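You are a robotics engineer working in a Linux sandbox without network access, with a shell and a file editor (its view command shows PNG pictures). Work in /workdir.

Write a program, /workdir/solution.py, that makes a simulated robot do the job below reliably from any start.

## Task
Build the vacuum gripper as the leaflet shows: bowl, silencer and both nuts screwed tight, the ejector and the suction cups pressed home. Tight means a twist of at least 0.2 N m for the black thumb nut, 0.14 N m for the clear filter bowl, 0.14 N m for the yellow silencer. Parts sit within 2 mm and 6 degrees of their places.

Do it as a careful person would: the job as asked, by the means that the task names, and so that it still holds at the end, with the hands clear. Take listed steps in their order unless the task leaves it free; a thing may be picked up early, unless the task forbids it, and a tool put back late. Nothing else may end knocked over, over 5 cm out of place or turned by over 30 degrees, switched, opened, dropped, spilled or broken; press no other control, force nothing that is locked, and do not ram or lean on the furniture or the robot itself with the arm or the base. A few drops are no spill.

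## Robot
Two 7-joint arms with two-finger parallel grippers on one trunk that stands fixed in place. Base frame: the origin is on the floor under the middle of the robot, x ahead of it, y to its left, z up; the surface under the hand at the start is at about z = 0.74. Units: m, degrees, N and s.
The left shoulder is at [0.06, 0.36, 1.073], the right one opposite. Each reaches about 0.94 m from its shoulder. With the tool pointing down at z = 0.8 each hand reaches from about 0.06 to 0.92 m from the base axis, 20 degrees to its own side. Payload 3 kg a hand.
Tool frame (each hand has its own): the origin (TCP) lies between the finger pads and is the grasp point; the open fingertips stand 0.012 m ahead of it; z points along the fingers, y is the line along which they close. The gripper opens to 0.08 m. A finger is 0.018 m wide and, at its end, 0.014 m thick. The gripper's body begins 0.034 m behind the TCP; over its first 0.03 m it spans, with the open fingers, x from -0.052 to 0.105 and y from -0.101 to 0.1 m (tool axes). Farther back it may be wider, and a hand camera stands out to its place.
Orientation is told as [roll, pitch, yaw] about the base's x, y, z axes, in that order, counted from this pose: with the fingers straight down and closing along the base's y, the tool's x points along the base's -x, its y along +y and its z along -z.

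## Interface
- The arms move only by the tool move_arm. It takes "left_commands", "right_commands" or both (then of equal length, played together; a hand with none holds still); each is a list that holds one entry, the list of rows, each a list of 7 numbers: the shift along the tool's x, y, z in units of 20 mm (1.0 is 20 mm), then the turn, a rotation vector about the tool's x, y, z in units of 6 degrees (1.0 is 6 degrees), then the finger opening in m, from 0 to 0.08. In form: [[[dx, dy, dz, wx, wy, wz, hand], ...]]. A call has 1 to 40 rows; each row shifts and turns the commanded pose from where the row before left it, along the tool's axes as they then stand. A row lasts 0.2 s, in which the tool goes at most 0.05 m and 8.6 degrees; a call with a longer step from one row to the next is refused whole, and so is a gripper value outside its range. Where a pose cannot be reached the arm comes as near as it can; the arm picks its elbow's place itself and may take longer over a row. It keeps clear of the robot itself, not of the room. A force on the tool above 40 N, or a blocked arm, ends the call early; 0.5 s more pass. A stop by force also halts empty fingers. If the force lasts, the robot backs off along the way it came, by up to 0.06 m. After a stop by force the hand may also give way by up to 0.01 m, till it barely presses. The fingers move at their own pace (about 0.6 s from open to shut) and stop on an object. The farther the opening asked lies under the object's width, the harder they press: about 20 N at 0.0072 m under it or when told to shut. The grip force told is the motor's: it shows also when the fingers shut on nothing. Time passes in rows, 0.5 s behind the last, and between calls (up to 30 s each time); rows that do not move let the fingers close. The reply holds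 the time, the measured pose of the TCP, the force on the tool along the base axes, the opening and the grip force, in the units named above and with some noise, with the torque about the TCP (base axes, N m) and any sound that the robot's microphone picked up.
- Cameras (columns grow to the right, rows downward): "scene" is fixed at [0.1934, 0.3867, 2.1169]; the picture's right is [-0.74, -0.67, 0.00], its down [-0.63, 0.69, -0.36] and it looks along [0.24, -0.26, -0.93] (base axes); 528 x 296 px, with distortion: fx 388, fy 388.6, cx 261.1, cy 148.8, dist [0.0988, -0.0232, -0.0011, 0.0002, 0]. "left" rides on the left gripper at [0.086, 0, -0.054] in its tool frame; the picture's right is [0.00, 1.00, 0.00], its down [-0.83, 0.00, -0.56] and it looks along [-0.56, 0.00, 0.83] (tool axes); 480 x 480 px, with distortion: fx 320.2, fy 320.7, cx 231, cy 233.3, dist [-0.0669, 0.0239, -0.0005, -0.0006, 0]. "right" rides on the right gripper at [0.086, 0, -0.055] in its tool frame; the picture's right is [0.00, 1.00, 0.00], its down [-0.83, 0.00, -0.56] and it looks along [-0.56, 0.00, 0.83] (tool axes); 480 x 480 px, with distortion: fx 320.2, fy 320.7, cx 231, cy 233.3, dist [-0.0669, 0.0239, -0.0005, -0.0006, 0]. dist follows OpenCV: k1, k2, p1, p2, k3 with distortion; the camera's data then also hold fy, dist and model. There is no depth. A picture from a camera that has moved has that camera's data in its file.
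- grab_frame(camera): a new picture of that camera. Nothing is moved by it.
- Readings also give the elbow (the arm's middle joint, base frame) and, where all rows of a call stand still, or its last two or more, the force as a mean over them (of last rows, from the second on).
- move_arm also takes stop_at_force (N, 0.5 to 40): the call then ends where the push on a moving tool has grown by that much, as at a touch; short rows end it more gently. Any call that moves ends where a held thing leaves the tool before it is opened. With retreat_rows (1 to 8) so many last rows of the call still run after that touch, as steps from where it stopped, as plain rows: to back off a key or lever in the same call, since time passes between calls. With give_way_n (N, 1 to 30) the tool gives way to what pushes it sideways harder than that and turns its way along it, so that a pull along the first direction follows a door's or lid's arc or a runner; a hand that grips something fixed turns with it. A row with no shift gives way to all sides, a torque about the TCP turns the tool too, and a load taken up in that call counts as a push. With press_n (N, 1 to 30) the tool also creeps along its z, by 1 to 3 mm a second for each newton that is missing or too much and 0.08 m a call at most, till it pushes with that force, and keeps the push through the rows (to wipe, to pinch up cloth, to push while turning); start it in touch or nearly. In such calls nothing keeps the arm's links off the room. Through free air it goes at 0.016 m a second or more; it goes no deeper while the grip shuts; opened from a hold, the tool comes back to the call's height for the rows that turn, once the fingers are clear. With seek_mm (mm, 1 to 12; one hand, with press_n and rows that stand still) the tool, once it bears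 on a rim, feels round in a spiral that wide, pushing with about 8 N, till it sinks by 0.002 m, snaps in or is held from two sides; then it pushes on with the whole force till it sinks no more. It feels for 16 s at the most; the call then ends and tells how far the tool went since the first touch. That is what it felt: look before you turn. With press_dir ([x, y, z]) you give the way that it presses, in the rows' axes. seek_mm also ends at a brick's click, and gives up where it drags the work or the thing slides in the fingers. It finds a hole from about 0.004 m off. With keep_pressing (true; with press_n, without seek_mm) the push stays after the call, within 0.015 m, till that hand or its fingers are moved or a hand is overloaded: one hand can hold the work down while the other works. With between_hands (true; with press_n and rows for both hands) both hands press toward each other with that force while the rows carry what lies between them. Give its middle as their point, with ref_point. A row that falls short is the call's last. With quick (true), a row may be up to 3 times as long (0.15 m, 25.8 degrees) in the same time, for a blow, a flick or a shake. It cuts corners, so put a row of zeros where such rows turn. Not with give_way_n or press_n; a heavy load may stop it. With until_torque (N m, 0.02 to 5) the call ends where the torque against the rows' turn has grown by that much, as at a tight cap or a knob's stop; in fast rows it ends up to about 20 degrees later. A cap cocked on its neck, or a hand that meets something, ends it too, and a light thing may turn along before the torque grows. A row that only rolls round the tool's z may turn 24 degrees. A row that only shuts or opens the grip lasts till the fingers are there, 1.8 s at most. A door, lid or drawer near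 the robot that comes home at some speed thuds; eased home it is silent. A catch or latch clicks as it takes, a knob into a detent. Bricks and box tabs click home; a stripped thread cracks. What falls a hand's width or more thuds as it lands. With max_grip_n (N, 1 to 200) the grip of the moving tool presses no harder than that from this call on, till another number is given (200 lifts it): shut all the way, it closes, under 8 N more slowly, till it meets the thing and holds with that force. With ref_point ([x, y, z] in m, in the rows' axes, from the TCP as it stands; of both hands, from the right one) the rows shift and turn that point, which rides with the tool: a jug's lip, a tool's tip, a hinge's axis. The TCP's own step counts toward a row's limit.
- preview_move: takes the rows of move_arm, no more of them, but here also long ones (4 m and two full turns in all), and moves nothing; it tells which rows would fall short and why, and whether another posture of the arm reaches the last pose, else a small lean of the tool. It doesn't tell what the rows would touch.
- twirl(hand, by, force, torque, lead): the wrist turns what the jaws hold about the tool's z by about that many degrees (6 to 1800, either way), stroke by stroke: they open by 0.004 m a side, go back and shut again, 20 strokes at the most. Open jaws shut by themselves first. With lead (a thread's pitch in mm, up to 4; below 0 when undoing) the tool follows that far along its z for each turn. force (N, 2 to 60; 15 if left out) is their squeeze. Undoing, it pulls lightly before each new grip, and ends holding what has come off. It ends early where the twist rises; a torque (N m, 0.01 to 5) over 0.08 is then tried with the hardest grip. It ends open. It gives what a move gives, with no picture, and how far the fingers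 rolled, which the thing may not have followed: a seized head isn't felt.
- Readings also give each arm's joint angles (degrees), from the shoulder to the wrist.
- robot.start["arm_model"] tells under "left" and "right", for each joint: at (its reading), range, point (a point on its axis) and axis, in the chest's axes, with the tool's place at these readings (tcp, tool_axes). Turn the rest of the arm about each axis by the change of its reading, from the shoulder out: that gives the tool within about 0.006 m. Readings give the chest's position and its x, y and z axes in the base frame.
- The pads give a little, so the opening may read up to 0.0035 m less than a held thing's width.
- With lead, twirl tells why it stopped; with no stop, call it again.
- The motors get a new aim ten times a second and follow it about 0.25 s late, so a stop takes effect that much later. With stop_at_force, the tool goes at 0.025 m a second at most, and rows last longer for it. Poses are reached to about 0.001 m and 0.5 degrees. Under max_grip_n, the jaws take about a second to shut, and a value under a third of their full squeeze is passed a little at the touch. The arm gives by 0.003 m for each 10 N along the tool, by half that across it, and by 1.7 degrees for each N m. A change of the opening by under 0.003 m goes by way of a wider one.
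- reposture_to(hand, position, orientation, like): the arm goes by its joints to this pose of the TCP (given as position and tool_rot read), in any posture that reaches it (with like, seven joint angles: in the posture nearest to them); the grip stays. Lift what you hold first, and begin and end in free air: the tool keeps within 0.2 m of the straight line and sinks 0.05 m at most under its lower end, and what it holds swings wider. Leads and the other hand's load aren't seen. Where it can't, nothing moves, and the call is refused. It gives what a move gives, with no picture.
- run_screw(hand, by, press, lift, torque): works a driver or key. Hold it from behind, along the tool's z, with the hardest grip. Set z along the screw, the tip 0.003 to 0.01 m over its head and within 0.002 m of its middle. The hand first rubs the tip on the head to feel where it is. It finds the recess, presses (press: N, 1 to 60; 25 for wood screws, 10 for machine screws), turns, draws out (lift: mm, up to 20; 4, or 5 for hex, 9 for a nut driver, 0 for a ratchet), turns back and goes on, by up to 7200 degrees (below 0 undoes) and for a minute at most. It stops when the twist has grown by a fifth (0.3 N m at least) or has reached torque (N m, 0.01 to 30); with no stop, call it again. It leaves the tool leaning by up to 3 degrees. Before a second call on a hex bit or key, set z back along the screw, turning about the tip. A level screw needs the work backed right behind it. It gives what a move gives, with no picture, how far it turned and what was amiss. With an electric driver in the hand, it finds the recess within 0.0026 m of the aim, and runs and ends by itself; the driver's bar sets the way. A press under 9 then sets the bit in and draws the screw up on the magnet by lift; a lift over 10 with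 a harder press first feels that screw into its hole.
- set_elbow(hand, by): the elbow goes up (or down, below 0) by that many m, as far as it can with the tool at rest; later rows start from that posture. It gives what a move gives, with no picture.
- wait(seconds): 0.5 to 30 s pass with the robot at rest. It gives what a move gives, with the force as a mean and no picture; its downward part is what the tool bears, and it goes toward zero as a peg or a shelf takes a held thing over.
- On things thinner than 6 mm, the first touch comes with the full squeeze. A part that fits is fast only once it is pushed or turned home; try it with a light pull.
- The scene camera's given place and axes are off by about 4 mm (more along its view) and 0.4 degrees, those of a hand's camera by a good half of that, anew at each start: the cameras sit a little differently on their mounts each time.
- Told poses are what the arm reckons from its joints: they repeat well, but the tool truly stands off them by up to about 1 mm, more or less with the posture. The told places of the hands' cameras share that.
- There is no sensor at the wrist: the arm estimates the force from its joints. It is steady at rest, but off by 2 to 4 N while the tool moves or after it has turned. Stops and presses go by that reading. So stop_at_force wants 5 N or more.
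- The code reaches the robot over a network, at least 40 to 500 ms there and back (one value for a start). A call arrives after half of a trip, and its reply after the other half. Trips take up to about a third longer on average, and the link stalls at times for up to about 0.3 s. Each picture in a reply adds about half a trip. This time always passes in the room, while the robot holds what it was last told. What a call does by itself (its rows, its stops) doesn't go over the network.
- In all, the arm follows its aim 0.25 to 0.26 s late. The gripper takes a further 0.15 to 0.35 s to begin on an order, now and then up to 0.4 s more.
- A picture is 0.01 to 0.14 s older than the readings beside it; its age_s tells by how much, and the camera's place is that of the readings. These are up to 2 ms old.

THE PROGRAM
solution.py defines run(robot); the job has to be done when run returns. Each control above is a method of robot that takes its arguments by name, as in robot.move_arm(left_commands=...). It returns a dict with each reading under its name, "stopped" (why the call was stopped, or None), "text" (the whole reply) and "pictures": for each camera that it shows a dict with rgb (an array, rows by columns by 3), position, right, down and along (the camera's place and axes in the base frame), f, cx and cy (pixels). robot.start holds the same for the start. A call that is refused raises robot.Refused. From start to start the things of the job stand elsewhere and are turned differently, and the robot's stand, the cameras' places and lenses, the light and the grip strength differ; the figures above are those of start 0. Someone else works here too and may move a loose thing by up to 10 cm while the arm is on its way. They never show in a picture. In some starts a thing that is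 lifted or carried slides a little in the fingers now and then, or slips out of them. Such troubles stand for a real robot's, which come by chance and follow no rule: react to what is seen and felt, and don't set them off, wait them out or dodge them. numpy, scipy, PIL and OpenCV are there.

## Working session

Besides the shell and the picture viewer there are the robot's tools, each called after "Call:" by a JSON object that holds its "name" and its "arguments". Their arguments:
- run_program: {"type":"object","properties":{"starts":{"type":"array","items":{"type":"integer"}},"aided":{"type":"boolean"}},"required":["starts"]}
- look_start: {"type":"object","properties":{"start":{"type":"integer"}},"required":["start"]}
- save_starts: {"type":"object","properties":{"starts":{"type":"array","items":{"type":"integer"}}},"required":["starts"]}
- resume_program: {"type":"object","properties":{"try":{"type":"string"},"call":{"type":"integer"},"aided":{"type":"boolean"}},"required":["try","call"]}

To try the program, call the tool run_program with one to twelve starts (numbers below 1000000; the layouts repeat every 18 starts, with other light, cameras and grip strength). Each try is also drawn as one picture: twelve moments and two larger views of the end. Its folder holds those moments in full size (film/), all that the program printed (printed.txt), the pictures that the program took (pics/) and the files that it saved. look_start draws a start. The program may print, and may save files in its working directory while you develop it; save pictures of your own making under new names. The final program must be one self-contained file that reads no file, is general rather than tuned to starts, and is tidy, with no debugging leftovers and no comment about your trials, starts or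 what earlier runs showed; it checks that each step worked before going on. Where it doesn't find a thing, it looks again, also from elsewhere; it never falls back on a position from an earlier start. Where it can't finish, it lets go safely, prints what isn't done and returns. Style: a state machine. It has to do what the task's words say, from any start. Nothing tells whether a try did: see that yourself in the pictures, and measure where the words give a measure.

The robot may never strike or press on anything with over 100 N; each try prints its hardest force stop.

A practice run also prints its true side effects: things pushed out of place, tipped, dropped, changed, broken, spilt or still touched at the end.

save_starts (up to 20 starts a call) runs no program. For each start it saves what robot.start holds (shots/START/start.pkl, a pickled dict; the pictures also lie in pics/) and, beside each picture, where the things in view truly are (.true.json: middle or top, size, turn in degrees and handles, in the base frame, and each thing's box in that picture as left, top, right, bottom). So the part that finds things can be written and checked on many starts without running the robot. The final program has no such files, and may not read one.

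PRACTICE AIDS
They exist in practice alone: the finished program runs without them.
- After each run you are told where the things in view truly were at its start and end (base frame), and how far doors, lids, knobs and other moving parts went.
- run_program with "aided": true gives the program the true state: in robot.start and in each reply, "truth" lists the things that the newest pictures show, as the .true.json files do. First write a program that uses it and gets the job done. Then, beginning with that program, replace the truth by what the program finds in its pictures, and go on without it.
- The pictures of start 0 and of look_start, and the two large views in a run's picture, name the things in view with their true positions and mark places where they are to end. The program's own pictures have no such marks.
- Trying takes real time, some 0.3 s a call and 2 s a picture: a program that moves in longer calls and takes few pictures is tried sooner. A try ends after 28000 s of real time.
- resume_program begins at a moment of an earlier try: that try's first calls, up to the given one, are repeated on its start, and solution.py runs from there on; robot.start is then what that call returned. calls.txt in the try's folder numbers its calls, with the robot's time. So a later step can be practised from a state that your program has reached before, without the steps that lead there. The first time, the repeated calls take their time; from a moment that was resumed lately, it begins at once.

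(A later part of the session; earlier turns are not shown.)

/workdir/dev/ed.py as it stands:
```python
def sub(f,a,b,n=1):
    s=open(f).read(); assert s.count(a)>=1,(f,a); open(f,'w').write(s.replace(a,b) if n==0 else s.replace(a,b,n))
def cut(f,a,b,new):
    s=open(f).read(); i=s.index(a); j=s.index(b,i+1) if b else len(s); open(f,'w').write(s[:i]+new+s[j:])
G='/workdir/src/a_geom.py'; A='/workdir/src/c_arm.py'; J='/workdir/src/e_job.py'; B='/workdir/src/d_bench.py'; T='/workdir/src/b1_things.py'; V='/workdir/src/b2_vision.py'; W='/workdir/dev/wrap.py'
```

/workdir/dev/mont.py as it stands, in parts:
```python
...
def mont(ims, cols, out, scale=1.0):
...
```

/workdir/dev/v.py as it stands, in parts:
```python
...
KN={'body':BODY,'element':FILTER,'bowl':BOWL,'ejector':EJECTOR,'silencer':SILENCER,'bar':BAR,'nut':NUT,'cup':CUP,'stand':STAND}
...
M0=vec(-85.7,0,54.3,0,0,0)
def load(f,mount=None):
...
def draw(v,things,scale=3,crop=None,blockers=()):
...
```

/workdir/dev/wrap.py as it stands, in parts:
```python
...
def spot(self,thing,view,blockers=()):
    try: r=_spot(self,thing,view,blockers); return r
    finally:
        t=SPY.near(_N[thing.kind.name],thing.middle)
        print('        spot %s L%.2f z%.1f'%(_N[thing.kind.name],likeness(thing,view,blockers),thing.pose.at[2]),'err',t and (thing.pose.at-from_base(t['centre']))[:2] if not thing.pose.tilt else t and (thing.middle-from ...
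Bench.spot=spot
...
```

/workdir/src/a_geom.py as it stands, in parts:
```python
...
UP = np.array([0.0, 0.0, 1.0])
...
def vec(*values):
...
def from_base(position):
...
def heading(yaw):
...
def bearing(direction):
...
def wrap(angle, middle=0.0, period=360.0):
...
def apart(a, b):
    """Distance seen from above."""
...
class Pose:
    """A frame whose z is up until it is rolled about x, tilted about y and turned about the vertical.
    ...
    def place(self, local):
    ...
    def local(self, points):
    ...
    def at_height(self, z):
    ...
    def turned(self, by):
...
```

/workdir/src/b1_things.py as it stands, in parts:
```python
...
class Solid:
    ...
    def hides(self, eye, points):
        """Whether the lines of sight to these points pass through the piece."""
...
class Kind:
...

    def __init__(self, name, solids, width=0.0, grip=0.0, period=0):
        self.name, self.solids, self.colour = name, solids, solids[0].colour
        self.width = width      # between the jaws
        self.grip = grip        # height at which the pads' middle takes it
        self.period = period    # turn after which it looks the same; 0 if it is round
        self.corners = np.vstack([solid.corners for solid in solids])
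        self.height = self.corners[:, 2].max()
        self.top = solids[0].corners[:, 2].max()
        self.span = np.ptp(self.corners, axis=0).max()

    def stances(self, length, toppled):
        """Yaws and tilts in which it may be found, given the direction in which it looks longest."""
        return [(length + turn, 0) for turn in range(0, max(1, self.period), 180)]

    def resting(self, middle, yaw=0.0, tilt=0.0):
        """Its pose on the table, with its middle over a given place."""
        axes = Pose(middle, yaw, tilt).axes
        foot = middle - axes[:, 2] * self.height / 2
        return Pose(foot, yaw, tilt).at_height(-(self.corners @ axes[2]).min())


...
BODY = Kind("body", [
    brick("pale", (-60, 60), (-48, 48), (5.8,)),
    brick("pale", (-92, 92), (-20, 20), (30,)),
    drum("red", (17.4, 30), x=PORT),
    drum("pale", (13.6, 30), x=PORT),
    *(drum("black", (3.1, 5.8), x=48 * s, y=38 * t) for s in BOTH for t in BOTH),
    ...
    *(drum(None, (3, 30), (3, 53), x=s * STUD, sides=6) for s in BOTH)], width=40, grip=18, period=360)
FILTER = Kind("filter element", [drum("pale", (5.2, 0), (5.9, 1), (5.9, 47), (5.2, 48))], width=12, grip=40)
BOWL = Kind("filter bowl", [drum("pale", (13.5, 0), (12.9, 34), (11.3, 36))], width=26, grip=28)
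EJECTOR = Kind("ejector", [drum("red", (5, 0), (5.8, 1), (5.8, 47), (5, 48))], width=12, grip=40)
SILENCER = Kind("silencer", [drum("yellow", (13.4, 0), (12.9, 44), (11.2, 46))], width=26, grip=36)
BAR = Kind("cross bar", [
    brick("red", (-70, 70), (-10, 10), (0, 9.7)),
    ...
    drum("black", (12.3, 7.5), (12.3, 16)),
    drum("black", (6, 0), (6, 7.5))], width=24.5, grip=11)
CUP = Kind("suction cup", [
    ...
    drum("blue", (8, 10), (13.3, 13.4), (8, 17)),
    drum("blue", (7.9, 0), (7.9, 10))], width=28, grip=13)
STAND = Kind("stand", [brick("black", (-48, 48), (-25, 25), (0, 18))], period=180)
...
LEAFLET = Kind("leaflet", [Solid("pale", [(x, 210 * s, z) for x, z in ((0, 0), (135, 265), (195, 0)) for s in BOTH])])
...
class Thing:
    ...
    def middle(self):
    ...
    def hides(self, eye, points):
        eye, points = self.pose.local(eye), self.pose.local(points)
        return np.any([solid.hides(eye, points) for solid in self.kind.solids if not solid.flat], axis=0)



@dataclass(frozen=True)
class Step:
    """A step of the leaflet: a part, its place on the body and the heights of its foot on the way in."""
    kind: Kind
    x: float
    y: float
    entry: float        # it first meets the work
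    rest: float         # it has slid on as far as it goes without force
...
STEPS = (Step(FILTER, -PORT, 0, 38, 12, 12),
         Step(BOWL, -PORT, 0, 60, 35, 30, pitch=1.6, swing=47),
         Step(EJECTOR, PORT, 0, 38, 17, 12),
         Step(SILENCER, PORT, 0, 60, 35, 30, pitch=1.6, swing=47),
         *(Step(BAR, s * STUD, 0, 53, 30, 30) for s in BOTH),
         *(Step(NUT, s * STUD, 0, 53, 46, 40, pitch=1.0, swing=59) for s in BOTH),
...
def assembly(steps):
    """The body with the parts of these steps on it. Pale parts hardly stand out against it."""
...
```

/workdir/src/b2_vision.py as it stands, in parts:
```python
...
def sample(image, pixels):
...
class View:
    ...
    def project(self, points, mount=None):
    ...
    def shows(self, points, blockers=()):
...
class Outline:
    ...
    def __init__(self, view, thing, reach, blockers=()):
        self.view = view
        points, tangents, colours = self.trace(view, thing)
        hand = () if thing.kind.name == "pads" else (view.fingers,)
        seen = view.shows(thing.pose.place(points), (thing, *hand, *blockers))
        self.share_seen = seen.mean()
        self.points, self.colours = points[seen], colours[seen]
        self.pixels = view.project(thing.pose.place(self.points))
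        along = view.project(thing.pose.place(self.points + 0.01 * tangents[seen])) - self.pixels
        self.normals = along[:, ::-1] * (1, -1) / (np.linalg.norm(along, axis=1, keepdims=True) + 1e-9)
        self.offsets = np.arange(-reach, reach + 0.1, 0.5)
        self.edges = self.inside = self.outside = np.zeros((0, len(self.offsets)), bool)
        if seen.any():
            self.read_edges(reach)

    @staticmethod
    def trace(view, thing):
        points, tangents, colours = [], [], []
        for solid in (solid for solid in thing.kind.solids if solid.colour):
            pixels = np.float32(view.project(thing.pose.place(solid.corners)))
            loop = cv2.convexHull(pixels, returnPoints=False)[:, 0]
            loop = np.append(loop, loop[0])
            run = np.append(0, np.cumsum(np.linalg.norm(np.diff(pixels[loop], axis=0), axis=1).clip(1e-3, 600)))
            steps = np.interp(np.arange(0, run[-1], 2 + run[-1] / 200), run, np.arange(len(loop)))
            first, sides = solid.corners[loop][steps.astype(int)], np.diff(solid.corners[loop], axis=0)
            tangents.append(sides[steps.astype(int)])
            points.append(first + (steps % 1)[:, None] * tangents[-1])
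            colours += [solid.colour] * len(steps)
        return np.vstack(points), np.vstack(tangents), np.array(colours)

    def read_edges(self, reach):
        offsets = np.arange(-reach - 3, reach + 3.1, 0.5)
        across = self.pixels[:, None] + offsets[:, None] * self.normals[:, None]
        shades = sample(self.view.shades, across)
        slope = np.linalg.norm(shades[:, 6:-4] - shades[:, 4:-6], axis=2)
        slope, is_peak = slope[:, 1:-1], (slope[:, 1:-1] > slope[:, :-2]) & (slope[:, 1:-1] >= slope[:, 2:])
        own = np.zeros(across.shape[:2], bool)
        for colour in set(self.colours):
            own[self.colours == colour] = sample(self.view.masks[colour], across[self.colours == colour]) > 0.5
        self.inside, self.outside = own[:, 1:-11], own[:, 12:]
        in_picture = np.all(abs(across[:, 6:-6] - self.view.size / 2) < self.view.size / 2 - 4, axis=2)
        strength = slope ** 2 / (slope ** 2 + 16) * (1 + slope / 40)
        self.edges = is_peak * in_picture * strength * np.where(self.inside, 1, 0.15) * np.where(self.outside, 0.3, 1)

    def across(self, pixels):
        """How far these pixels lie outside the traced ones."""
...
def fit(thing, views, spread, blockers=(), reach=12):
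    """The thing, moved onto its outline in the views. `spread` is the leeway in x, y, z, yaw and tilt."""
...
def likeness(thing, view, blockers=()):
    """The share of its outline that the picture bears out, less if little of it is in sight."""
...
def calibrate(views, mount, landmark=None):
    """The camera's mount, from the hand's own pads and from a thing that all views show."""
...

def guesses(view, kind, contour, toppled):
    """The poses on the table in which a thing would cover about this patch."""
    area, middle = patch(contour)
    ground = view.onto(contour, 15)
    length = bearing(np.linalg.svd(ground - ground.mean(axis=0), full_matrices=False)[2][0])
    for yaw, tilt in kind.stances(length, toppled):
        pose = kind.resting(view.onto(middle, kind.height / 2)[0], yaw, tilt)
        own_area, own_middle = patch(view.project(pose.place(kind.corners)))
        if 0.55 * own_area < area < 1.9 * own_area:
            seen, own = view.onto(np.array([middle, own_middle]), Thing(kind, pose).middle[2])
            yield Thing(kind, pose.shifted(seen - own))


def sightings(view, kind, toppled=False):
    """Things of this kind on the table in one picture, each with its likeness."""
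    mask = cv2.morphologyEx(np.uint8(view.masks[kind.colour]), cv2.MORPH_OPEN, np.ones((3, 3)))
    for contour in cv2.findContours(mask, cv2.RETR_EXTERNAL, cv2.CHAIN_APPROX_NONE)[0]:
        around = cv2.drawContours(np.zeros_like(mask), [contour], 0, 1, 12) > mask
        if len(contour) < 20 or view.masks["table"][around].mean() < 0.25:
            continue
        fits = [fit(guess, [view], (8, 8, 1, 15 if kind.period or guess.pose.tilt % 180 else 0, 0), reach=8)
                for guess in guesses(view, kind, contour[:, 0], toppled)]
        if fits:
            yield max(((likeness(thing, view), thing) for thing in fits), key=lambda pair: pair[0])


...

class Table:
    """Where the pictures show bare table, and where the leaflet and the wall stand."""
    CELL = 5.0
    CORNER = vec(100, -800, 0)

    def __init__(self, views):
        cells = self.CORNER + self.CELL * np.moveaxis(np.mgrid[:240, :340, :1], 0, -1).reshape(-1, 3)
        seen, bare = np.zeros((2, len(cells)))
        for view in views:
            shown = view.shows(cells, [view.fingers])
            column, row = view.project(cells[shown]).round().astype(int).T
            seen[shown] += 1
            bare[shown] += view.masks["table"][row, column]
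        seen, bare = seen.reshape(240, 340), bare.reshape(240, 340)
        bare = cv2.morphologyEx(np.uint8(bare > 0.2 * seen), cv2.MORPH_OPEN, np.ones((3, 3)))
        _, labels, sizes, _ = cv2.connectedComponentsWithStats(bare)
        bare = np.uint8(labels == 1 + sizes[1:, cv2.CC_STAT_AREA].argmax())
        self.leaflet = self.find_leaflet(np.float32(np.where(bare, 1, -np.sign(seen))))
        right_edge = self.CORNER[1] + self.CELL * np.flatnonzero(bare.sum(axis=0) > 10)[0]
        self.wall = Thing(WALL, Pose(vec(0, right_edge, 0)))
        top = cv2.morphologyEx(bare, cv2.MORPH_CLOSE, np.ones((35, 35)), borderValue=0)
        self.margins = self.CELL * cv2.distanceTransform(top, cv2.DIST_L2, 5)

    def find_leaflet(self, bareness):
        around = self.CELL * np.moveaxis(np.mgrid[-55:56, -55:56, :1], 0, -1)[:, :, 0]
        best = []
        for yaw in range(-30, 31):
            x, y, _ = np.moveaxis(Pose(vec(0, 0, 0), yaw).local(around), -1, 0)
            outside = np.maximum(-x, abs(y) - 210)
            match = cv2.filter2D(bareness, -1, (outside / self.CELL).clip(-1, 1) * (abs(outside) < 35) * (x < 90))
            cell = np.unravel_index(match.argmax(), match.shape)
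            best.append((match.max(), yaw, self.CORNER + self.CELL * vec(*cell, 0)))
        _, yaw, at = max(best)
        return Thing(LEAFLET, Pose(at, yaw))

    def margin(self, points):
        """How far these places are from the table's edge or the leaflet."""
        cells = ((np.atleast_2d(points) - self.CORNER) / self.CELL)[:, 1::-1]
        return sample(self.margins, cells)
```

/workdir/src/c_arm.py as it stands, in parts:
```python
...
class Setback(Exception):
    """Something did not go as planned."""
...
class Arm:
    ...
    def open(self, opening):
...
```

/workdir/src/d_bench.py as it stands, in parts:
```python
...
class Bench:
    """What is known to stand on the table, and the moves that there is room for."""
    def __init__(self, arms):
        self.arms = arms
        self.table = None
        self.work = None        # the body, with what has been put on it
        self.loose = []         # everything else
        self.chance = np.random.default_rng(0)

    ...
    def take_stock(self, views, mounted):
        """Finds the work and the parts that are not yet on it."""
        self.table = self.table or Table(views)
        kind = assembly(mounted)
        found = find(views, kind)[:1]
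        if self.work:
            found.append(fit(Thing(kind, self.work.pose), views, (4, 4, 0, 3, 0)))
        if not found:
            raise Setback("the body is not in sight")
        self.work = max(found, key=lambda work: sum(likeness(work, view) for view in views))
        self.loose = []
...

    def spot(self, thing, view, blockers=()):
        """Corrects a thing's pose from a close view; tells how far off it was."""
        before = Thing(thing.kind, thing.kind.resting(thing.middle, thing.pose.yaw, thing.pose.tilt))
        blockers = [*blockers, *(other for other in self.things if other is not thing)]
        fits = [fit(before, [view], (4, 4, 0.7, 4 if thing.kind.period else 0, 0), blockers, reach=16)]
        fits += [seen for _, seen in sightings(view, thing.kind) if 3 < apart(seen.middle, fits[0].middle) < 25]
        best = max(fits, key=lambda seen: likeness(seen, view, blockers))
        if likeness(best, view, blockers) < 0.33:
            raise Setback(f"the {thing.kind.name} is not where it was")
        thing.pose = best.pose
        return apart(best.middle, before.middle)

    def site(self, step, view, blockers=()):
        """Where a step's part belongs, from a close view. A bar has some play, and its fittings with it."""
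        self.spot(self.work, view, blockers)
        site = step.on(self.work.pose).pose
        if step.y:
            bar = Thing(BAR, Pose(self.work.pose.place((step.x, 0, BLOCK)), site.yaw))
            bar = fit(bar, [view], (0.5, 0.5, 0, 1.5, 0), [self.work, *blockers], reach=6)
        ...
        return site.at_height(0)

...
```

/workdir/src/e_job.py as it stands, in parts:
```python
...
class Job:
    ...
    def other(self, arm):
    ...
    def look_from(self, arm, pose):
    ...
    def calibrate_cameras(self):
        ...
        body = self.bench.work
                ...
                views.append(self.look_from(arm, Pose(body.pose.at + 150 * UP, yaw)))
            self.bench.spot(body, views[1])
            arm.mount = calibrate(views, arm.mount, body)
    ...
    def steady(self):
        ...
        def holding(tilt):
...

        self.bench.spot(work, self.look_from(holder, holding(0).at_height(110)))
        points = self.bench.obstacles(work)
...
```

View /workdir/view/a.png

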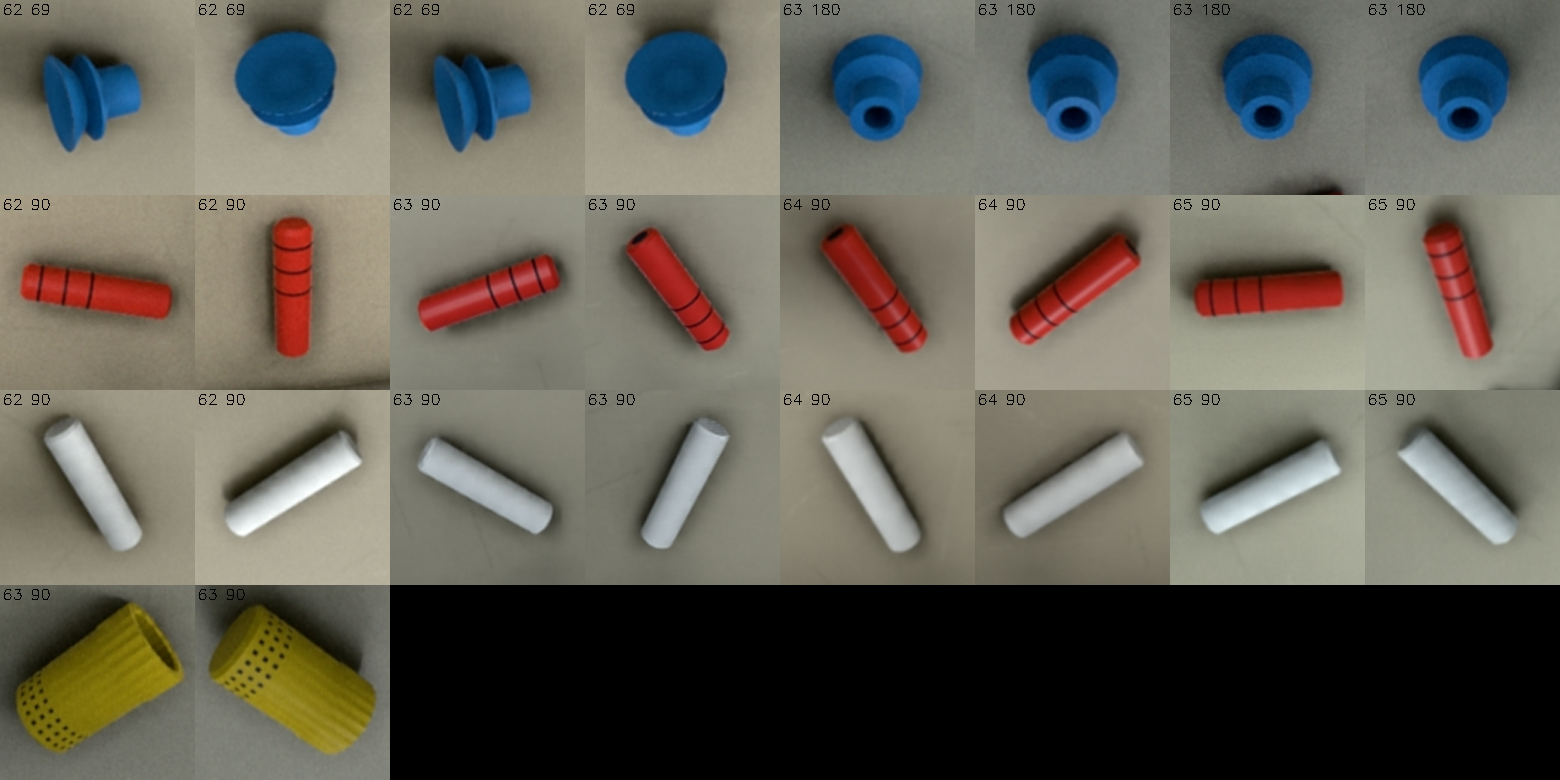

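```bash
cd /workdir; python - <<'E'
exec(open('dev/ed.py').read())
sub(T,"width=0.0, grip=0.0, period=0):","width=0.0, grip=0.0, period=0, lies=(), marked=0):")
sub(T,"""        self.corners = np.vstack([solid.corners for solid in solids])
""","""        self.lies = lies        # tilts at which it comes to rest when it topples
        self.marked = marked    # 1 if its upper half has dark marks, -1 if its lower half has
        self.corners = np.vstack([solid.corners for solid in solids])
""")
cut(T,"    def stances(","    def resting(",'''    def stances(self, length):
        """Yaws and tilts in which it may be found, given the direction in which it looks longest."""
        turns = range(0, 360, 180 if self.height > 3 * self.width else 45)
        return ([(length + turn, 0) for turn in range(0, max(1, self.period), 180)]
                + [(length + turn, tilt) for tilt in self.lies for turn in (turns if tilt < 180 else (0,))])

''')
sub(T,"(5.2, 48))], width=12, grip=40)","(5.2, 48))],\n              width=12, grip=40, lies=(90,))")
sub(T,"(11.3, 36))], width=26, grip=28)","(11.3, 36))], width=26, grip=28, lies=(90,))")
sub(T,"(5, 48))], width=12, grip=40)","(5, 48))],\n               width=12, grip=40, lies=(90,), marked=-1)")
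sub(T,"(11.2, 46))], width=26, grip=36)","(11.2, 46))],\n                width=26, grip=36, lies=(90,), marked=1)")
sub(T,"width=24.5, grip=11)","width=24.5, grip=11, lies=(50, 90, 180))")
sub(T,"width=28, grip=13)","width=28, grip=13, lies=(69, 180))")
sub(T,"""        return np.any([solid.hides(eye, points) for solid in self.kind.solids if not solid.flat], axis=0)

""",'''        return np.any([solid.hides(eye, points) for solid in self.kind.solids if not solid.flat], axis=0)

    def offset(self, other):
        """How far its foot or its top is from that of another thing of its kind."""
        ends = np.outer((0, self.kind.height), UP)
        return np.linalg.norm(self.pose.place(ends) - other.pose.place(ends), axis=1).max()

    def leeway(self, shift, turn):
        """The freedom that it has on the table, in x, y, z, yaw and tilt."""
        return shift, shift, 0.8, turn if self.kind.period else 15 if self.pose.tilt % 180 else 0, 0
''')
sub(V,"def guesses(view, kind, contour, toppled):","def guesses(view, kind, contour):")
sub(V,"kind.stances(length, toppled)","kind.stances(length)")
cut(V,"def sightings(","class Table",'''def sightings(view, kind):
    """Things of this kind that one picture may show on the table, each with its likeness."""
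    mask = cv2.morphologyEx(np.uint8(view.masks[kind.colour]), cv2.MORPH_OPEN, np.ones((3, 3)))
    for contour in cv2.findContours(mask, cv2.RETR_EXTERNAL, cv2.CHAIN_APPROX_NONE)[0]:
        around = cv2.drawContours(np.zeros_like(mask), [contour], 0, 1, 12) > mask
        if len(contour) < 20 or view.masks["table"][around].mean() < 0.25:
            continue
        fits = [fit(guess, [view], guess.leeway(8, 15), reach=8) for guess in guesses(view, kind, contour[:, 0])]
        scores = {thing: likeness(thing, view) for thing in fits}
        for tilt in {thing.pose.tilt for thing in fits}:
            best = max((thing for thing in fits if thing.pose.tilt == tilt), key=scores.get)
            yield scores[best], best


def find(views, kind, known=()):
    """Things of this kind that the pictures show beside the known things, the surest first."""
    seen = [(score, thing) for view in views for score, thing in sightings(view, kind)
            if score > 0.45 and view.shows(thing.middle[None], known)[0]]
    votes, found = {}, []
    for score, thing in sorted(seen, key=lambda pair: -pair[0]):
        same = next((other for other in votes if thing.offset(other) < 5 + kind.span / 8), thing)
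        votes[same] = votes.get(same, 0) + score ** 3
    for thing in sorted(votes, key=votes.get, reverse=True):
        if all(apart(thing.middle, other.middle) > 0.8 * kind.width for other in found):
            found.append(thing)
    return found


def right_way_round(thing, views):
    """A lying thing, turned end for end if its marks are on the wrong half."""
    kind, pose, excess = thing.kind, thing.pose, 0.0
    along = np.linspace(0.08, 0.92, 160)[:, None] * kind.height * UP
    for view in views:
        facing = bearing(pose.local(view.eye))
        for turn in range(-30, 31, 10):
            line = pose.place(along + kind.width / 2 * heading(facing + turn))
            lower, upper = abs(np.gradient(sample(view.shades[..., 0], view.project(line)))).reshape(2, -1)
            excess += upper.sum() - lower.sum()
    return thing if kind.marked * excess >= 0 else Thing(kind, kind.resting(thing.middle, pose.yaw + 180, pose.tilt))


''')
cut(B,"    def spot(","    def site(",'''    def spot(self, thing, views, blockers=()):
        """Corrects a thing's pose from close views; tells how far off it was."""
        kind, before = thing.kind, Thing(thing.kind, thing.kind.resting(thing.middle, thing.pose.yaw, thing.pose.tilt))
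        blockers = [*blockers, *(other for other in self.things if other is not thing)]
        rivals = [seen for view in views for _, seen in sightings(view, kind) if apart(seen.middle, before.middle) < 45]
        fits = [fit(before, views, before.leeway(4, 4), blockers, reach=16)]
        fits += [fit(seen, views, seen.leeway(4, 4), blockers, reach=8) for seen in rivals if seen.offset(fits[0]) > 3
                 and all(apart(seen.middle, other.middle) > 10 for other in blockers)]
        scores = [np.mean([likeness(seen, view, blockers) for view in views]) for seen in fits]
        if max(scores) < 0.33:
            raise Setback(f"the {kind.name} is not where it was")
        best = fits[np.argmax([scores[0] + 0.06, *scores[1:]])]
        thing.pose = (right_way_round(best, views) if best.pose.tilt else best).pose
        return thing.offset(before)

''')
sub(B,"self.spot(self.work, view, blockers)","self.spot(self.work, [view], blockers)")
sub(J,"self.bench.spot(body, views[1])","self.bench.spot(body, views[1:2])")
sub(J,"self.bench.spot(work, self.look_from(holder, holding(0).at_height(110)))","self.bench.spot(work, [self.look_from(holder, holding(0).at_height(110))])")
sub(W,"likeness(thing,view,blockers)","likeness(thing,view[-1],blockers)")
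E
cat > dev/t10.py <<'E'
# offline: surveys -> found things vs truth
exec(open('dev/v.py').read())
import re
def surveys(d):
    fs=[f for f in sorted(glob.glob(d+'/v*.pkl')) if 'survey' in f or 'again' in f] or sorted(glob.glob(d+'/s??.pkl'))
    return [fs[i:i+12] for i in range(0,len(fs)-11,12)]
def truth_of(vs):
    T=[]
    for v in vs[::-1]:
        for t in v.d['truth']:
            k=next((k for n,k in KN.items() if n in t['name']),None)
            if k and not any(u[0] is k and apart(u[1],from_base(t['centre']))<8 for u in T): T.append((k,from_base(t['centre']),t['tilt'],t['foot_top_z'][0]*1000-740))
    return T
if __name__=='__main__':
  for d in sys.argv[2:]:
    for fs in surveys(d)[slice(*eval(sys.argv[1]))]:
        vs=[load(f) for f in fs]
        for side in('left','right'):
            own=[v for v in vs if v.side==side]
            if not np.any(own[0].d.get('mount',M0)[3:]): calibrate(own,M0)
        B=Bench(()); t0=time.process_time(); B.take_stock(vs,[STEPS[i] for i in vs[0].d.get('mounted',[])]); t1=time.process_time(); T=truth_of(vs); out=[]; worst=0
        for k,c,tilt,foot in T:
            if foot>9: continue
            m=min((t for t in B.things if t.kind.name==k.name),key=lambda t:apart(t.middle,c),default=None)
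            if not m or apart(m.middle,c)>8 or abs(m.pose.tilt-tilt)>10: out.append('%s%s^%d:%s'%(k.name[-7:],c[:2],tilt,m and '%.0fmm^%d'%(apart(m.middle,c),m.pose.tilt)))
            else: worst=max(worst,apart(m.middle,c))
        print(fs[0][5:22],'cpu%.1f n%d worst%.1f'%(t1-t0,len(B.loose),worst),' '.join(out),flush=True)
E
python dev/t10.py 0,9 runs/022*
```

```text
022_start62/v0004 cpu3.3 n13 worst1.3 
022_start62/v0176 cpu3.4 n13 worst1.5 ion cup[ 323. -105.]^180:9mm^0
022_start63/v0004 cpu3.1 n13 worst1.4 
022_start63/v0183 cpu3.2 n13 worst4.3 ion cup[ 531. -297.]^180:6mm^0 ion cup[375.  32.]^180:4mm^0 ion cup[ 807. -233.]^69:9mm^0
022_start64/v0004 cpu3.8 n13 worst3.3 
022_start64/v0181 cpu3.3 n13 worst3.4 ion cup[ 463. -152.]^180:8mm^0 ion cup[ 688. -305.]^180:1mm^69
022_start65/v0004 cpu3.4 n13 worst1.9 
022_start65/v0180 cpu3.1 n12 worst1.0 umb nut[751. 551.]^0:3mm^50 ion cup[167. -33.]^0:324mm^0
```

```bash
cd /workdir; cat > dev/t11.py <<'E'
# offline: near views; prior is always upright
exec(open('dev/v.py').read())
ims=[];n=0
for d in sys.argv[2:]:
    fs=sorted(glob.glob(d+'/v*%s.pkl'%sys.argv[1])); groups=[]
    for f in fs:
        v=load(f); t=min(v.d['truth'],key=lambda t:apart(from_base(t['centre']),v.hand.at)); k=next((k for n,k in KN.items() if n in t['name']),None)
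        if not k or not k.lies or apart(from_base(t['centre']),v.hand.at)>20: continue
        if groups and groups[-1][1]['centre']==t['centre'] and sys.argv[1]=='near' and len(groups[-1][2])<2: groups[-1][2].append(v)
        else: groups.append((k,t,[v]))
    for k,t,vs in groups:
        c=from_base(t['centre']); out=[]; bad=t['tilt']>10
        for sub in [[v] for v in vs]+[vs]*(len(vs)>1):
            B=Bench(()); th=Thing(k,k.resting(c+(2,-2,0))); B.work=Thing(BODY,Pose(vec(0,0,0))); B.loose=[th]; t0=time.process_time()
            try: B.spot(th,sub); e=apart(th.middle,c); out.append('^%d y%d L%.2f e%.1f'%(th.pose.tilt,wrap(th.pose.yaw),np.mean([likeness(th,v) for v in sub]),e)); bad|=abs(th.pose.tilt-t['tilt'])>10
            except Setback: out.append('none'); bad=True
        n+=1
        if bad:
            print(vs[0].f[9:22],k.name[-7:],t['tilt'],' | '.join(out),'cpu%.1f'%(time.process_time()-t0))
            for v in vs:
                im=draw(v,[th],2,260); p=(v.project(th.pose.at)-v.project(th.middle))*2+130; cv2.circle(im,(int(p[0]),int(p[1])),4,(255,255,255),-1); ims.append(im)
print(n); ims and mont([cv2.resize(i,(180,180),interpolation=cv2.INTER_AREA) for i in ims],8,'view/a.png')
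E
python dev/t11.py near runs/022*
```

```text
start62/v0038 element 90 ^90 y47 L0.90 e0.7 | ^90 y47 L0.82 e0.9 | ^90 y47 L0.89 e0.8 cpu0.1
start62/v0064 ejector 90 ^90 y-21 L0.90 e0.6 | ^90 y-21 L0.90 e0.3 | ^90 y-21 L0.90 e0.3 cpu0.1
start62/v0138 ion cup 69 ^69 y-64 L0.63 e1.1 | ^69 y-64 L0.69 e0.6 | ^69 y-64 L0.67 e0.9 cpu0.3
start62/v0158 ion cup 69 ^69 y-63 L0.65 e1.0 | ^69 y-64 L0.68 e0.5 | ^69 y-64 L0.67 e0.9 cpu0.3
start63/v0039 element 90 ^90 y-55 L0.89 e0.6 | ^90 y-55 L0.90 e0.3 | ^90 y-55 L0.89 e0.1 cpu0.1
start63/v0063 ejector 90 ^90 y169 L0.90 e1.1 | ^90 y169 L0.88 e1.2 | ^90 y169 L0.90 e0.7 cpu0.1
start63/v0077 ilencer 90 ^90 y-37 L0.88 e0.6 | ^90 y-37 L0.88 e0.9 | ^90 y-37 L0.88 e0.6 cpu0.1
start63/v0153 ion cup 180 ^180 y13 L0.57 e0.6 | ^180 y-85 L0.58 e0.7 | ^180 y-85 L0.58 e0.3 cpu0.3
start63/v0177 ion cup 180 ^180 y-122 L0.58 e0.9 | ^180 y137 L0.57 e0.7 | ^180 y-122 L0.58 e0.6 cpu0.2
start64/v0039 element 90 ^90 y93 L0.89 e1.2 | ^90 y94 L0.87 e1.1 | ^90 y93 L0.85 e0.8 cpu0.1
start64/v0065 ejector 90 ^90 y-122 L0.85 e0.8 | ^90 y-122 L0.90 e0.5 | ^90 y-122 L0.90 e0.3 cpu0.1
start64/v0149 ion cup 69 ^69 y-163 L0.52 e0.8 | ^69 y-163 L0.67 e0.1 | ^69 y-163 L0.60 e0.6 cpu0.3
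start64/v0163 ion cup 180 ^180 y9 L0.57 e0.1 | ^180 y-91 L0.57 e0.3 | ^180 y9 L0.58 e0.2 cpu0.3
start64/v0175 ion cup 180 ^180 y29 L0.57 e0.4 | ^180 y-69 L0.57 e0.7 | ^180 y29 L0.57 e0.5 cpu0.2
start65/v0038 element 90 ^90 y-3 L0.90 e1.3 | ^90 y176 L0.85 e0.5 | ^90 y-3 L0.85 e0.7 cpu0.1
start65/v0062 ejector 90 ^90 y131 L0.90 e1.1 | ^90 y131 L0.90 e1.6 | ^90 y131 L0.90 e1.1 cpu0.1
start65/v0150 ion cup 69 ^69 y-40 L0.65 e0.6 | ^69 y-40 L0.68 e0.3 | ^69 y-40 L0.65 e0.5 cpu0.2
start65/v0162 ion cup 69 ^69 y-16 L0.62 e0.4 | ^69 y-16 L0.66 e0.3 | ^69 y-16 L0.65 e0.3 cpu0.2
39
```

View /workdir/view/a.png

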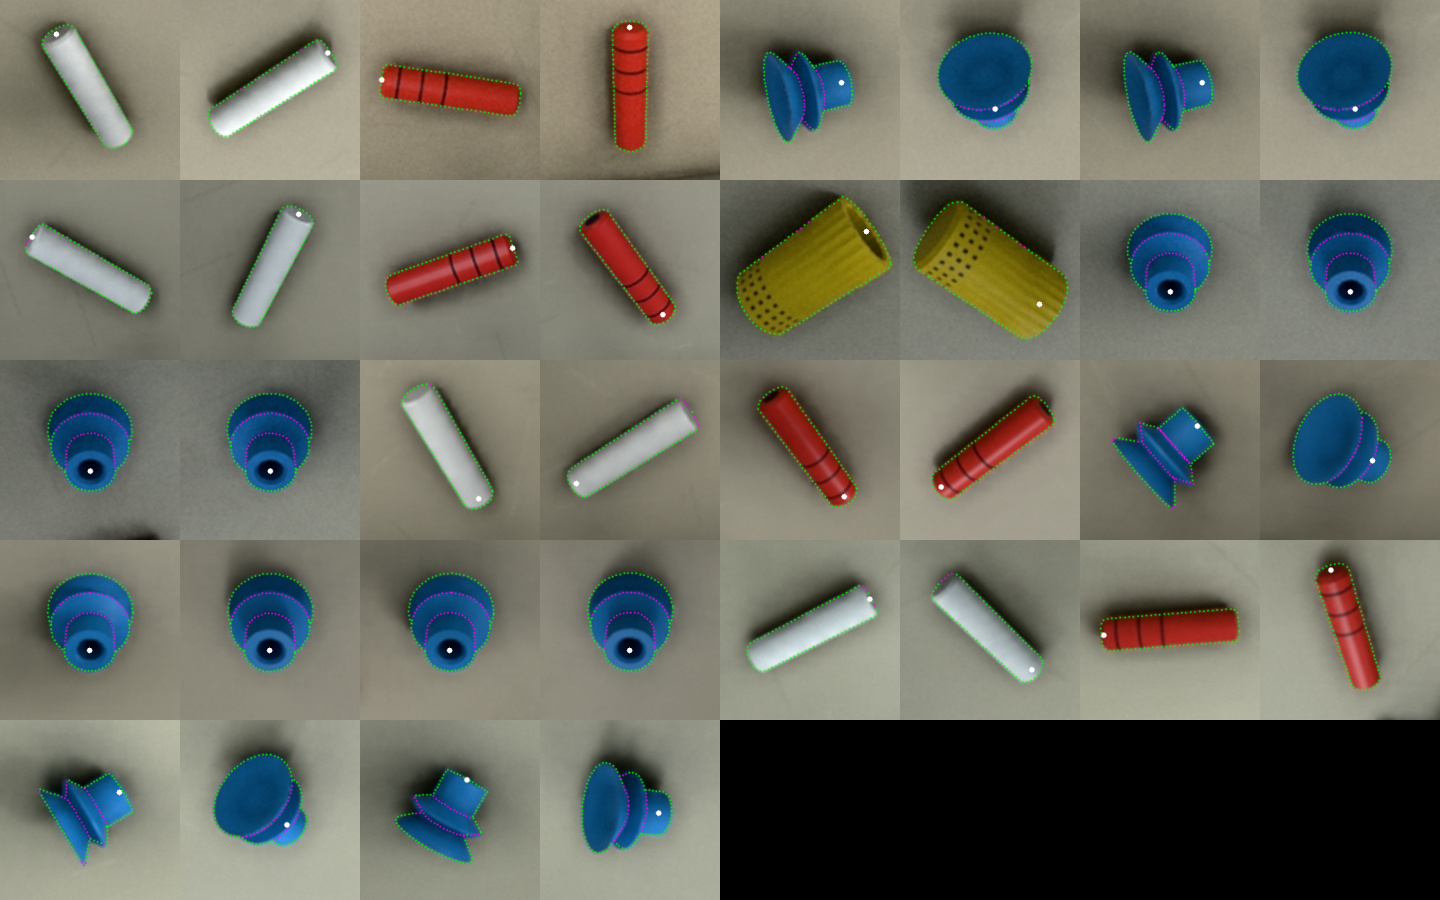

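```bash
cd /workdir; python - <<'E'
exec(open('dev/ed.py').read())
sub(V,"""        self.share_seen = seen.mean()
""","""        if not thing.kind.period:       # it has one colour, so no edge shows against itself
            seen &= ~thing.hides(view.eye, 2 * thing.pose.place(points) - view.eye)
""")
E
python dev/t10.py 0,9 runs/022*; python dev/t11.py near runs/022* | grep -v "^.*90 ^90"; python dev/t11.py fetch runs/02[012]* | cut -c1-100
```

```text
022_start62/v0004 cpu3.8 n13 worst1.3 umb nut[777. 492.]^0:3mm^180 umb nut[527. 444.]^0:4mm^180
022_start62/v0176 cpu3.9 n13 worst1.8 umb nut[778. 491.]^0:4mm^180 umb nut[542. 524.]^0:1mm^180
022_start63/v0004 cpu3.6 n13 worst1.4 
022_start63/v0183 cpu3.7 n13 worst4.3 umb nut[628. 513.]^0:1mm^180 ion cup[ 807. -233.]^69:8mm^0
022_start64/v0004 cpu3.9 n13 worst3.0 umb nut[681.  32.]^0:6mm^180 umb nut[606. 535.]^0:3mm^180
022_start64/v0181 cpu3.5 n13 worst3.4 umb nut[541. 534.]^0:4mm^180
022_start65/v0004 cpu3.6 n13 worst1.9 
022_start65/v0180 cpu3.3 n12 worst1.2 umb nut[751. 551.]^0:3mm^180 ion cup[167. -33.]^0:324mm^0
start62/v0138 ion cup 69 ^69 y-64 L0.81 e1.0 | ^69 y-64 L0.91 e0.7 | ^69 y-64 L0.87 e0.9 cpu0.3
start62/v0158 ion cup 69 ^69 y-64 L0.82 e0.9 | ^69 y-64 L0.91 e0.5 | ^69 y-64 L0.87 e0.8 cpu0.3
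start63/v0153 ion cup 180 ^180 y13 L0.91 e0.3 | ^180 y-85 L0.91 e0.4 | ^180 y13 L0.91 e0.3 cpu0.3
start63/v0177 ion cup 180 ^180 y-122 L0.91 e0.6 | ^180 y137 L0.91 e0.6 | ^180 y-122 L0.91 e0.6 cpu0.2
start64/v0149 ion cup 69 ^69 y-163 L0.58 e0.7 | ^69 y-163 L0.91 e0.1 | ^69 y-163 L0.74 e0.5 cpu0.3
start64/v0163 ion cup 180 ^180 y9 L0.91 e0.4 | ^180 y-91 L0.91 e0.2 | ^180 y-91 L0.91 e0.1 cpu0.3
start64/v0175 ion cup 180 ^180 y29 L0.91 e0.6 | ^180 y-69 L0.91 e0.4 | ^180 y-69 L0.91 e0.5 cpu0.2
start65/v0150 ion cup 69 ^69 y-40 L0.79 e0.5 | ^69 y-40 L0.91 e0.4 | ^69 y-40 L0.84 e0.4 cpu0.2
start65/v0162 ion cup 69 ^69 y-16 L0.79 e0.5 | ^69 y-15 L0.86 e0.3 | ^69 y-16 L0.82 e0.3 cpu0.3
39
start54/v0389 ion cup 69 ^69 y42 L0.84 e1.1 cpu0.1
start54/v0423 ion cup 69 ^69 y42 L0.75 e1.3 cpu0.1
start54/v0522 ion cup 69 ^69 y42 L0.81 e0.9 cpu0.1
start54/v0556 ion cup 69 ^69 y42 L0.78 e1.5 cpu0.1
start54/v0590 ion cup 69 ^69 y42 L0.82 e1.0 cpu0.1
start54/v0624 ion cup 69 ^69 y42 L0.80 e1.0 cpu0.1
start54/v0658 ion cup 69 ^69 y42 L0.82 e1.0 cpu0.1
start54/v0692 ion cup 69 ^69 y42 L0.78 e1.2 cpu0.1
start54/v0726 ion cup 69 ^69 y42 L0.80 e1.1 cpu0.1
start55/v0706 ion cup 69 ^69 y-49 L0.84 e0.2 cpu0.1
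start55/v0740 ion cup 69 ^69 y-50 L0.87 e0.5 cpu0.1
start55/v0774 ion cup 69 ^69 y-50 L0.84 e0.4 cpu0.1
start55/v0808 ion cup 69 ^69 y-50 L0.86 e0.3 cpu0.1
147
```

```bash
cd /workdir; python - <<'E'
exec(open('dev/ed.py').read())
sub(T,"lies=(50, 90, 180)","lies=(50, 90)")
cut(V,"def right_way_round(","class Table",'''def right_way_round(thing, view):
    """A lying thing, turned end for end if its marks are on the wrong half."""
    kind, pose = thing.kind, thing.pose
    facing = np.array([heading(bearing(pose.local(view.eye)) + turn) for turn in range(-30, 31, 10)])
    skin = kind.width / 2 * facing + np.linspace(0.08, 0.92, 160)[:, None, None] * kind.height * UP
    shades = sample(view.shades[..., 0], view.project(pose.place(skin)))
    lower, upper = abs(np.gradient(shades, axis=0)).reshape(2, -1).sum(axis=1)
    if kind.marked * (upper - lower) >= 0:
        return thing
    return Thing(kind, kind.resting(thing.middle, pose.yaw + 180, pose.tilt))


''')
cut(B,"    def spot(","    def site(",'''    def spot(self, thing, view, blockers=()):
        """Corrects a thing's pose from a close view; tells how far off it was."""
        kind = thing.kind
        before = Thing(kind, kind.resting(thing.middle, thing.pose.yaw, thing.pose.tilt))
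        blockers = [*blockers, *(other for other in self.things if other is not thing)]
        fits = [fit(before, [view], before.leeway(4, 4), blockers, reach=16)]
        for _, seen in sightings(view, kind):
            if (seen.offset(fits[0]) > 3 and apart(seen.middle, before.middle) < 45
                    and all(apart(seen.middle, other.middle) > 10 for other in blockers)):
                fits.append(fit(seen, [view], seen.leeway(4, 4), blockers, reach=8))
        scores = [likeness(seen, view, blockers) for seen in fits]
        if max(scores) < 0.33:
            raise Setback(f"the {kind.name} is not where it was")
        best = fits[np.argmax([scores[0] + 0.06, *scores[1:]])]
        thing.pose = (right_way_round(best, view) if best.pose.tilt else best).pose
        return thing.offset(before)

''')
sub(B,"self.spot(self.work, [view], blockers)","self.spot(self.work, view, blockers)")
sub(J,"self.bench.spot(body, views[1:2])","self.bench.spot(body, views[1])")
sub(J,"[self.look_from(holder, holding(0).at_height(110))]","self.look_from(holder, holding(0).at_height(110))")
sub(W,"likeness(thing,view[-1],blockers)","likeness(thing,view,blockers)")
sub('dev/t11.py',"[[v] for v in vs]+[vs]*(len(vs)>1)","[[v] for v in vs]")
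sub('dev/t11.py',"B.spot(th,sub)","B.spot(th,sub[0])")
E
(python dev/t10.py 0,1 runs/01[34]* | grep -v "n13 worst[0-3].. $") & (python dev/t10.py 0,99,4 runs/02[01]* > /tmp/o.txt); wait; cat /tmp/o.txt | grep -v "worst[0-3].. $"| cut -c1-200
```

```text
013_start18/s0l.p cpu3.5 n13 worst2.1 umb nut[354. 236.]^0:2mm^50
013_start23/s0l.p cpu3.8 n13 worst4.6 
013_start25/s0l.p cpu3.4 n13 worst2.7 umb nut[552. 444.]^0:2mm^50
014_start28/s0l.p cpu3.7 n13 worst2.2 umb nut[681.  32.]^0:2mm^50
014_start35/s0l.p cpu2.9 n13 worst2.5 umb nut[383. 402.]^0:4mm^50Traceback (most recent call last):
  File "/workdir/dev/t10.py", line 21, in <module>
    B=Bench(()); t0=time.process_time(); B.take_stock(vs,[STEPS[i] for i in vs[0].d.get('mounted',[])]); t1=time.process_time(); T=truth_of(vs); out=[]; worst=0
                                         ~~~~~~~~~~~~^^^^^^^^^^^^^^^^^^^^^^^^^^^^^^^^^^^^^^^^^^^^^^^^^^
  File "/workdir/src/d_bench.py", line 61, in take_stock
    raise Setback("the body is not in sight")
Setback: the body is not in sight
```

```bash
cd /workdir; python - <<'E'
exec(open('dev/ed.py').read())
sub(V,"votes.get(same, 0) + score ** 3","votes.get(same, 0) + score ** 3 * (0.6 if thing.pose.tilt else 1)")
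E
cat > dev/t12.py <<'E'
import sys; sys.argv=sys.argv[:1]+sys.argv[1:]
__name__='x'; exec(open('dev/t10.py').read())
ims=[]
for d in sys.argv[1:]:
    done=set()
    for fs in surveys(d):
        m=pickle.load(open(fs[0],'rb'))['mounted']
        if len(m) in done or not m: continue
        done.add(len(m)); vs=[load(f) for f in fs]; S=[replace(s,seat=s.rest) if s.pitch and '020' in d else s for s in STEPS]; k=assembly([S[i] for i in m]); T=[t for v in vs for t in v.truth if t.kind is BODY][-1]; T=Thing(k,T.pose)
        out=[]
        for v in vs:
            s=[(sc,t) for sc,t in sightings(v,k) if sc>0.4]
            out.append('%.0f'%(10*likeness(T,v))+''.join('+' if apart(t.middle,T.middle)<5 and abs(wrap(t.pose.yaw-T.pose.yaw))<5 else '?' for sc,t in s))
        print(fs[0][5:22],len(m),' '.join(out))
E
python dev/t12.py runs/021_start{59,60} runs/020_start5[5-7]
```

```text
021_start59/v0263 5 0 7 8 8 0 7 5 7 7 8 0 0
021_start59/v0519 9 0 8 8 0 0 9 7 8 6 0 0 0
021_start59/v0641 10 6 7 8 8 0 8 7 8 6 6 0 0
021_start59/v0764 11 0 7 7 8 0 7 7 8 6 8 0 1
021_start59/v0885 12 0 7 8 0 0 7 7 8 6 0 0 0
021_start60/v0320 7 0 7 7 0 0 0 6 8 6 0 0 0
021_start60/v0510 9 0 7 4 0 0 0 7 7 6 0 0 0
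021_start60/v0637 10 0 7 6 0 0 0 7 8 3 0 0 0
021_start60/v0756 11 0 8 0 0 0 0 7 7 0 0 0 0
021_start60/v0870 12 0 8 8 0 0 0 7 8 0 0 0 0
020_start55/v0108 1 0 3 8 0 0 0 7 8+ 8 0 0 0
020_start55/v0332 8 0 3 5 0 0 4 1 8 7 0 0 0
020_start56/v0091 1 0 7+ 7+ 0 0 7 3 6+ 4 0 0 0
020_start56/v0348 8 7 8 6 0 0 7 0 7 4 0 0 0
020_start57/v0090 1 0 7 6 0 0 0 5 7+ 5 0 0 0
020_start57/v0288 7 0 8 8 0 0 0 8 7 6 0 0 0
```

```bash
cd /workdir; python - <<'E'
exec(open('dev/ed.py').read())
sub(V,"""        self.leaflet = self.find_leaflet(np.float32(np.where(bare, 1, -np.sign(seen))))
""","""        self.bareness = np.float32(np.where(bare, 1, -np.sign(seen)))
        self.leaflet = Thing(LEAFLET, self.footprint(self.outside_leaflet, range(-30, 31)))
""")
cut(V,"    def find_leaflet(","    def margin(",'''    @staticmethod
    def outside_leaflet(x, y):
        outside = np.maximum(-x, abs(y) - 210)
        return outside * (abs(outside) < 35) * (x < 90)

    @staticmethod
    def outside_body(x, y):
        outside = np.minimum(np.maximum(abs(x) - 60, abs(y) - 48), np.maximum(abs(x) - 92, abs(y) - 20))
        return outside * (outside < 22)

    def footprint(self, outside, yaws):
        """The pose in which a shape best fits a covered patch; `outside` gives the distance from its edge."""
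        around = self.CELL * np.moveaxis(np.mgrid[-55:56, -55:56, :1], 0, -1)[:, :, 0]
        best = []
        for yaw in yaws:
            x, y, _ = np.moveaxis(Pose(vec(0, 0, 0), yaw).local(around), -1, 0)
            match = cv2.filter2D(self.bareness, -1, (outside(x, y) / self.CELL).clip(-1, 1))
            cell = np.unravel_index(match.argmax(), match.shape)
            best.append((match.max(), yaw, self.CORNER + self.CELL * vec(*cell, 0)))
        _, yaw, at = max(best)
        return Pose(at, yaw)

''')
cut(B,"        self.table = self.table or Table(views)","        self.loose = []\n        for kind",'''        table, kind = Table(views), assembly(mounted)
        self.table = self.table or table
        about = table.footprint(table.outside_body, range(0, 180, 4))
        poses = [about.turned(turn + slant) for turn in (0, 180) for slant in (-8, 0, 8)]
        fits = [fit(Thing(kind, pose), views, (8, 8, 0, 8, 0), reach=16) for pose in poses]
        fits += [Thing(kind, self.work.pose)] if self.work else []
        fits = [fit(work, views, (4, 4, 0, 3, 0), reach=8) for work in fits]
        work = max(fits, key=lambda work: sum(likeness(work, view) for view in views))
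        if max(likeness(work, view) for view in views) < 0.5:
            raise Setback("the body is not in sight")
        self.work = work
''')
E
cat > dev/t12.py <<'E'
__name__='x'; exec(open('dev/t10.py').read())
S0=STEPS; find=lambda *a:[]
for d in sys.argv[1:]:
    done=set(); out=[]
    for fs in surveys(d):
        m=pickle.load(open(fs[0],'rb')).get('mounted',[])
        if len(m) in done: continue
        done.add(len(m)); vs=[load(f) for f in fs]; S=[replace(s,seat=s.rest) if s.pitch and '020' in d else s for s in S0]; T=[t for v in vs for t in v.truth if t.kind is BODY][-1]
        for side in('left','right'):
            own=[v for v in vs if v.side==side]
            if not np.any(own[0].d.get('mount',M0)[3:]): calibrate(own,M0)
        B=Bench(()); B.take_stock(vs,[S[i] for i in m]); P=B.table.footprint(B.table.outside_body,range(0,180,4)); W=B.work; F=fit(Thing(W.kind,W.pose.turned(180)),vs,(1,1,0,1,0),reach=4)
        out.append('%d:%.0f,%.0f>%.0f,%.0f(%.2f)'%(len(m),apart(P.at,T.pose.at),wrap(P.yaw-T.pose.yaw,0,180),apart(W.pose.at,T.pose.at),wrap(W.pose.yaw-T.pose.yaw),sum(likeness(F,v) for v in vs)/sum(likeness(W,v) for v in vs)))
    print(d[-2:],' '.join(out),end=' | ',flush=True)
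E
python dev/t12.py runs/02[012]* > /tmp/o.txt & python dev/t12.py runs/01[34]*; wait; cat /tmp/o.txt
```

```text
18 0:5,1>1,0(0.63) | 19 0:5,1>1,0(0.68) | 20 0:8,3>0,-0(0.73) | 21 0:2,1>0,0(0.72) | 22 0:8,3>1,0(0.83) | 23 0:5,-4>1,-0(0.73) | 24 0:2,-3>1,-1(0.63) | 25 0:3,2>1,-0(0.73) | 26 0:6,-2>3,-1(0.69) | 27 0:2,1>1,-0(0.64) | 28 0:8,0>1,-1(0.76) | 29 0:1,-2>1,0(0.63) | 30 0:1,0>1,-0(0.68) | 31 0:6,2>1,-0(0.68) | 32 0:2,0>1,0(0.67) | 33 0:2,1>2,-0(0.72) | 34 0:8,0>3,-1(0.69) | 35 0:4,2>1,-0(0.67) | 54 0:1,1>0,0(0.69) 8:5,2>1,1(0.80) | 55 0:5,1>1,0(0.66) 1:2,-1>1,0(0.84) 8:3,-2>2,0(0.92) | 56 0:5,-1>2,0(0.72) 1:4,2>1,0(0.70) 8:5,6>1,0(0.85) | 57 0:4,1>2,0(0.67) 1:3,2>1,-0(0.81) 7:2,6>1,-0(0.80) | 58 0:8,-1>2,1(0.82) 9:7,3>0,0(0.74) 10:7,5>1,-0(0.68) 11:7,4>1,1(0.80) 12:5,-1>1,0(0.84) | 59 0:12,-4>1,-0(0.75) 5:1,-3>1,0(0.42) 9:9,-4>0,0(0.72) 10:11,-1>0,0(0.63) 11:4,-2>0,1(0.80) 12:6,-3>0,1(0.90) | 60 0:3,-3>0,-0(0.64) 7:7,2>0,-0(0.85) 9:5,1>0,1(0.77) 10:3,-1>0,1(0.51) 11:5,3>0,1(0.78) 12:2,2>0,-0(0.92) | 61 0:6,2>0,-0(0.75) 9:1,-5>1,-0(0.65) 10:5,1>0,-0(0.57) 11:1,4>1,-0(0.71) 12:9,0>0,-0(0.89) | 62 0:6,-2>0,-0(0.73) | 63 0:3,1>0,-1(0.65) | 64 0:8,0>2,-0(0.76) | 65 0:4,-2>0,0(0.64) | 
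```

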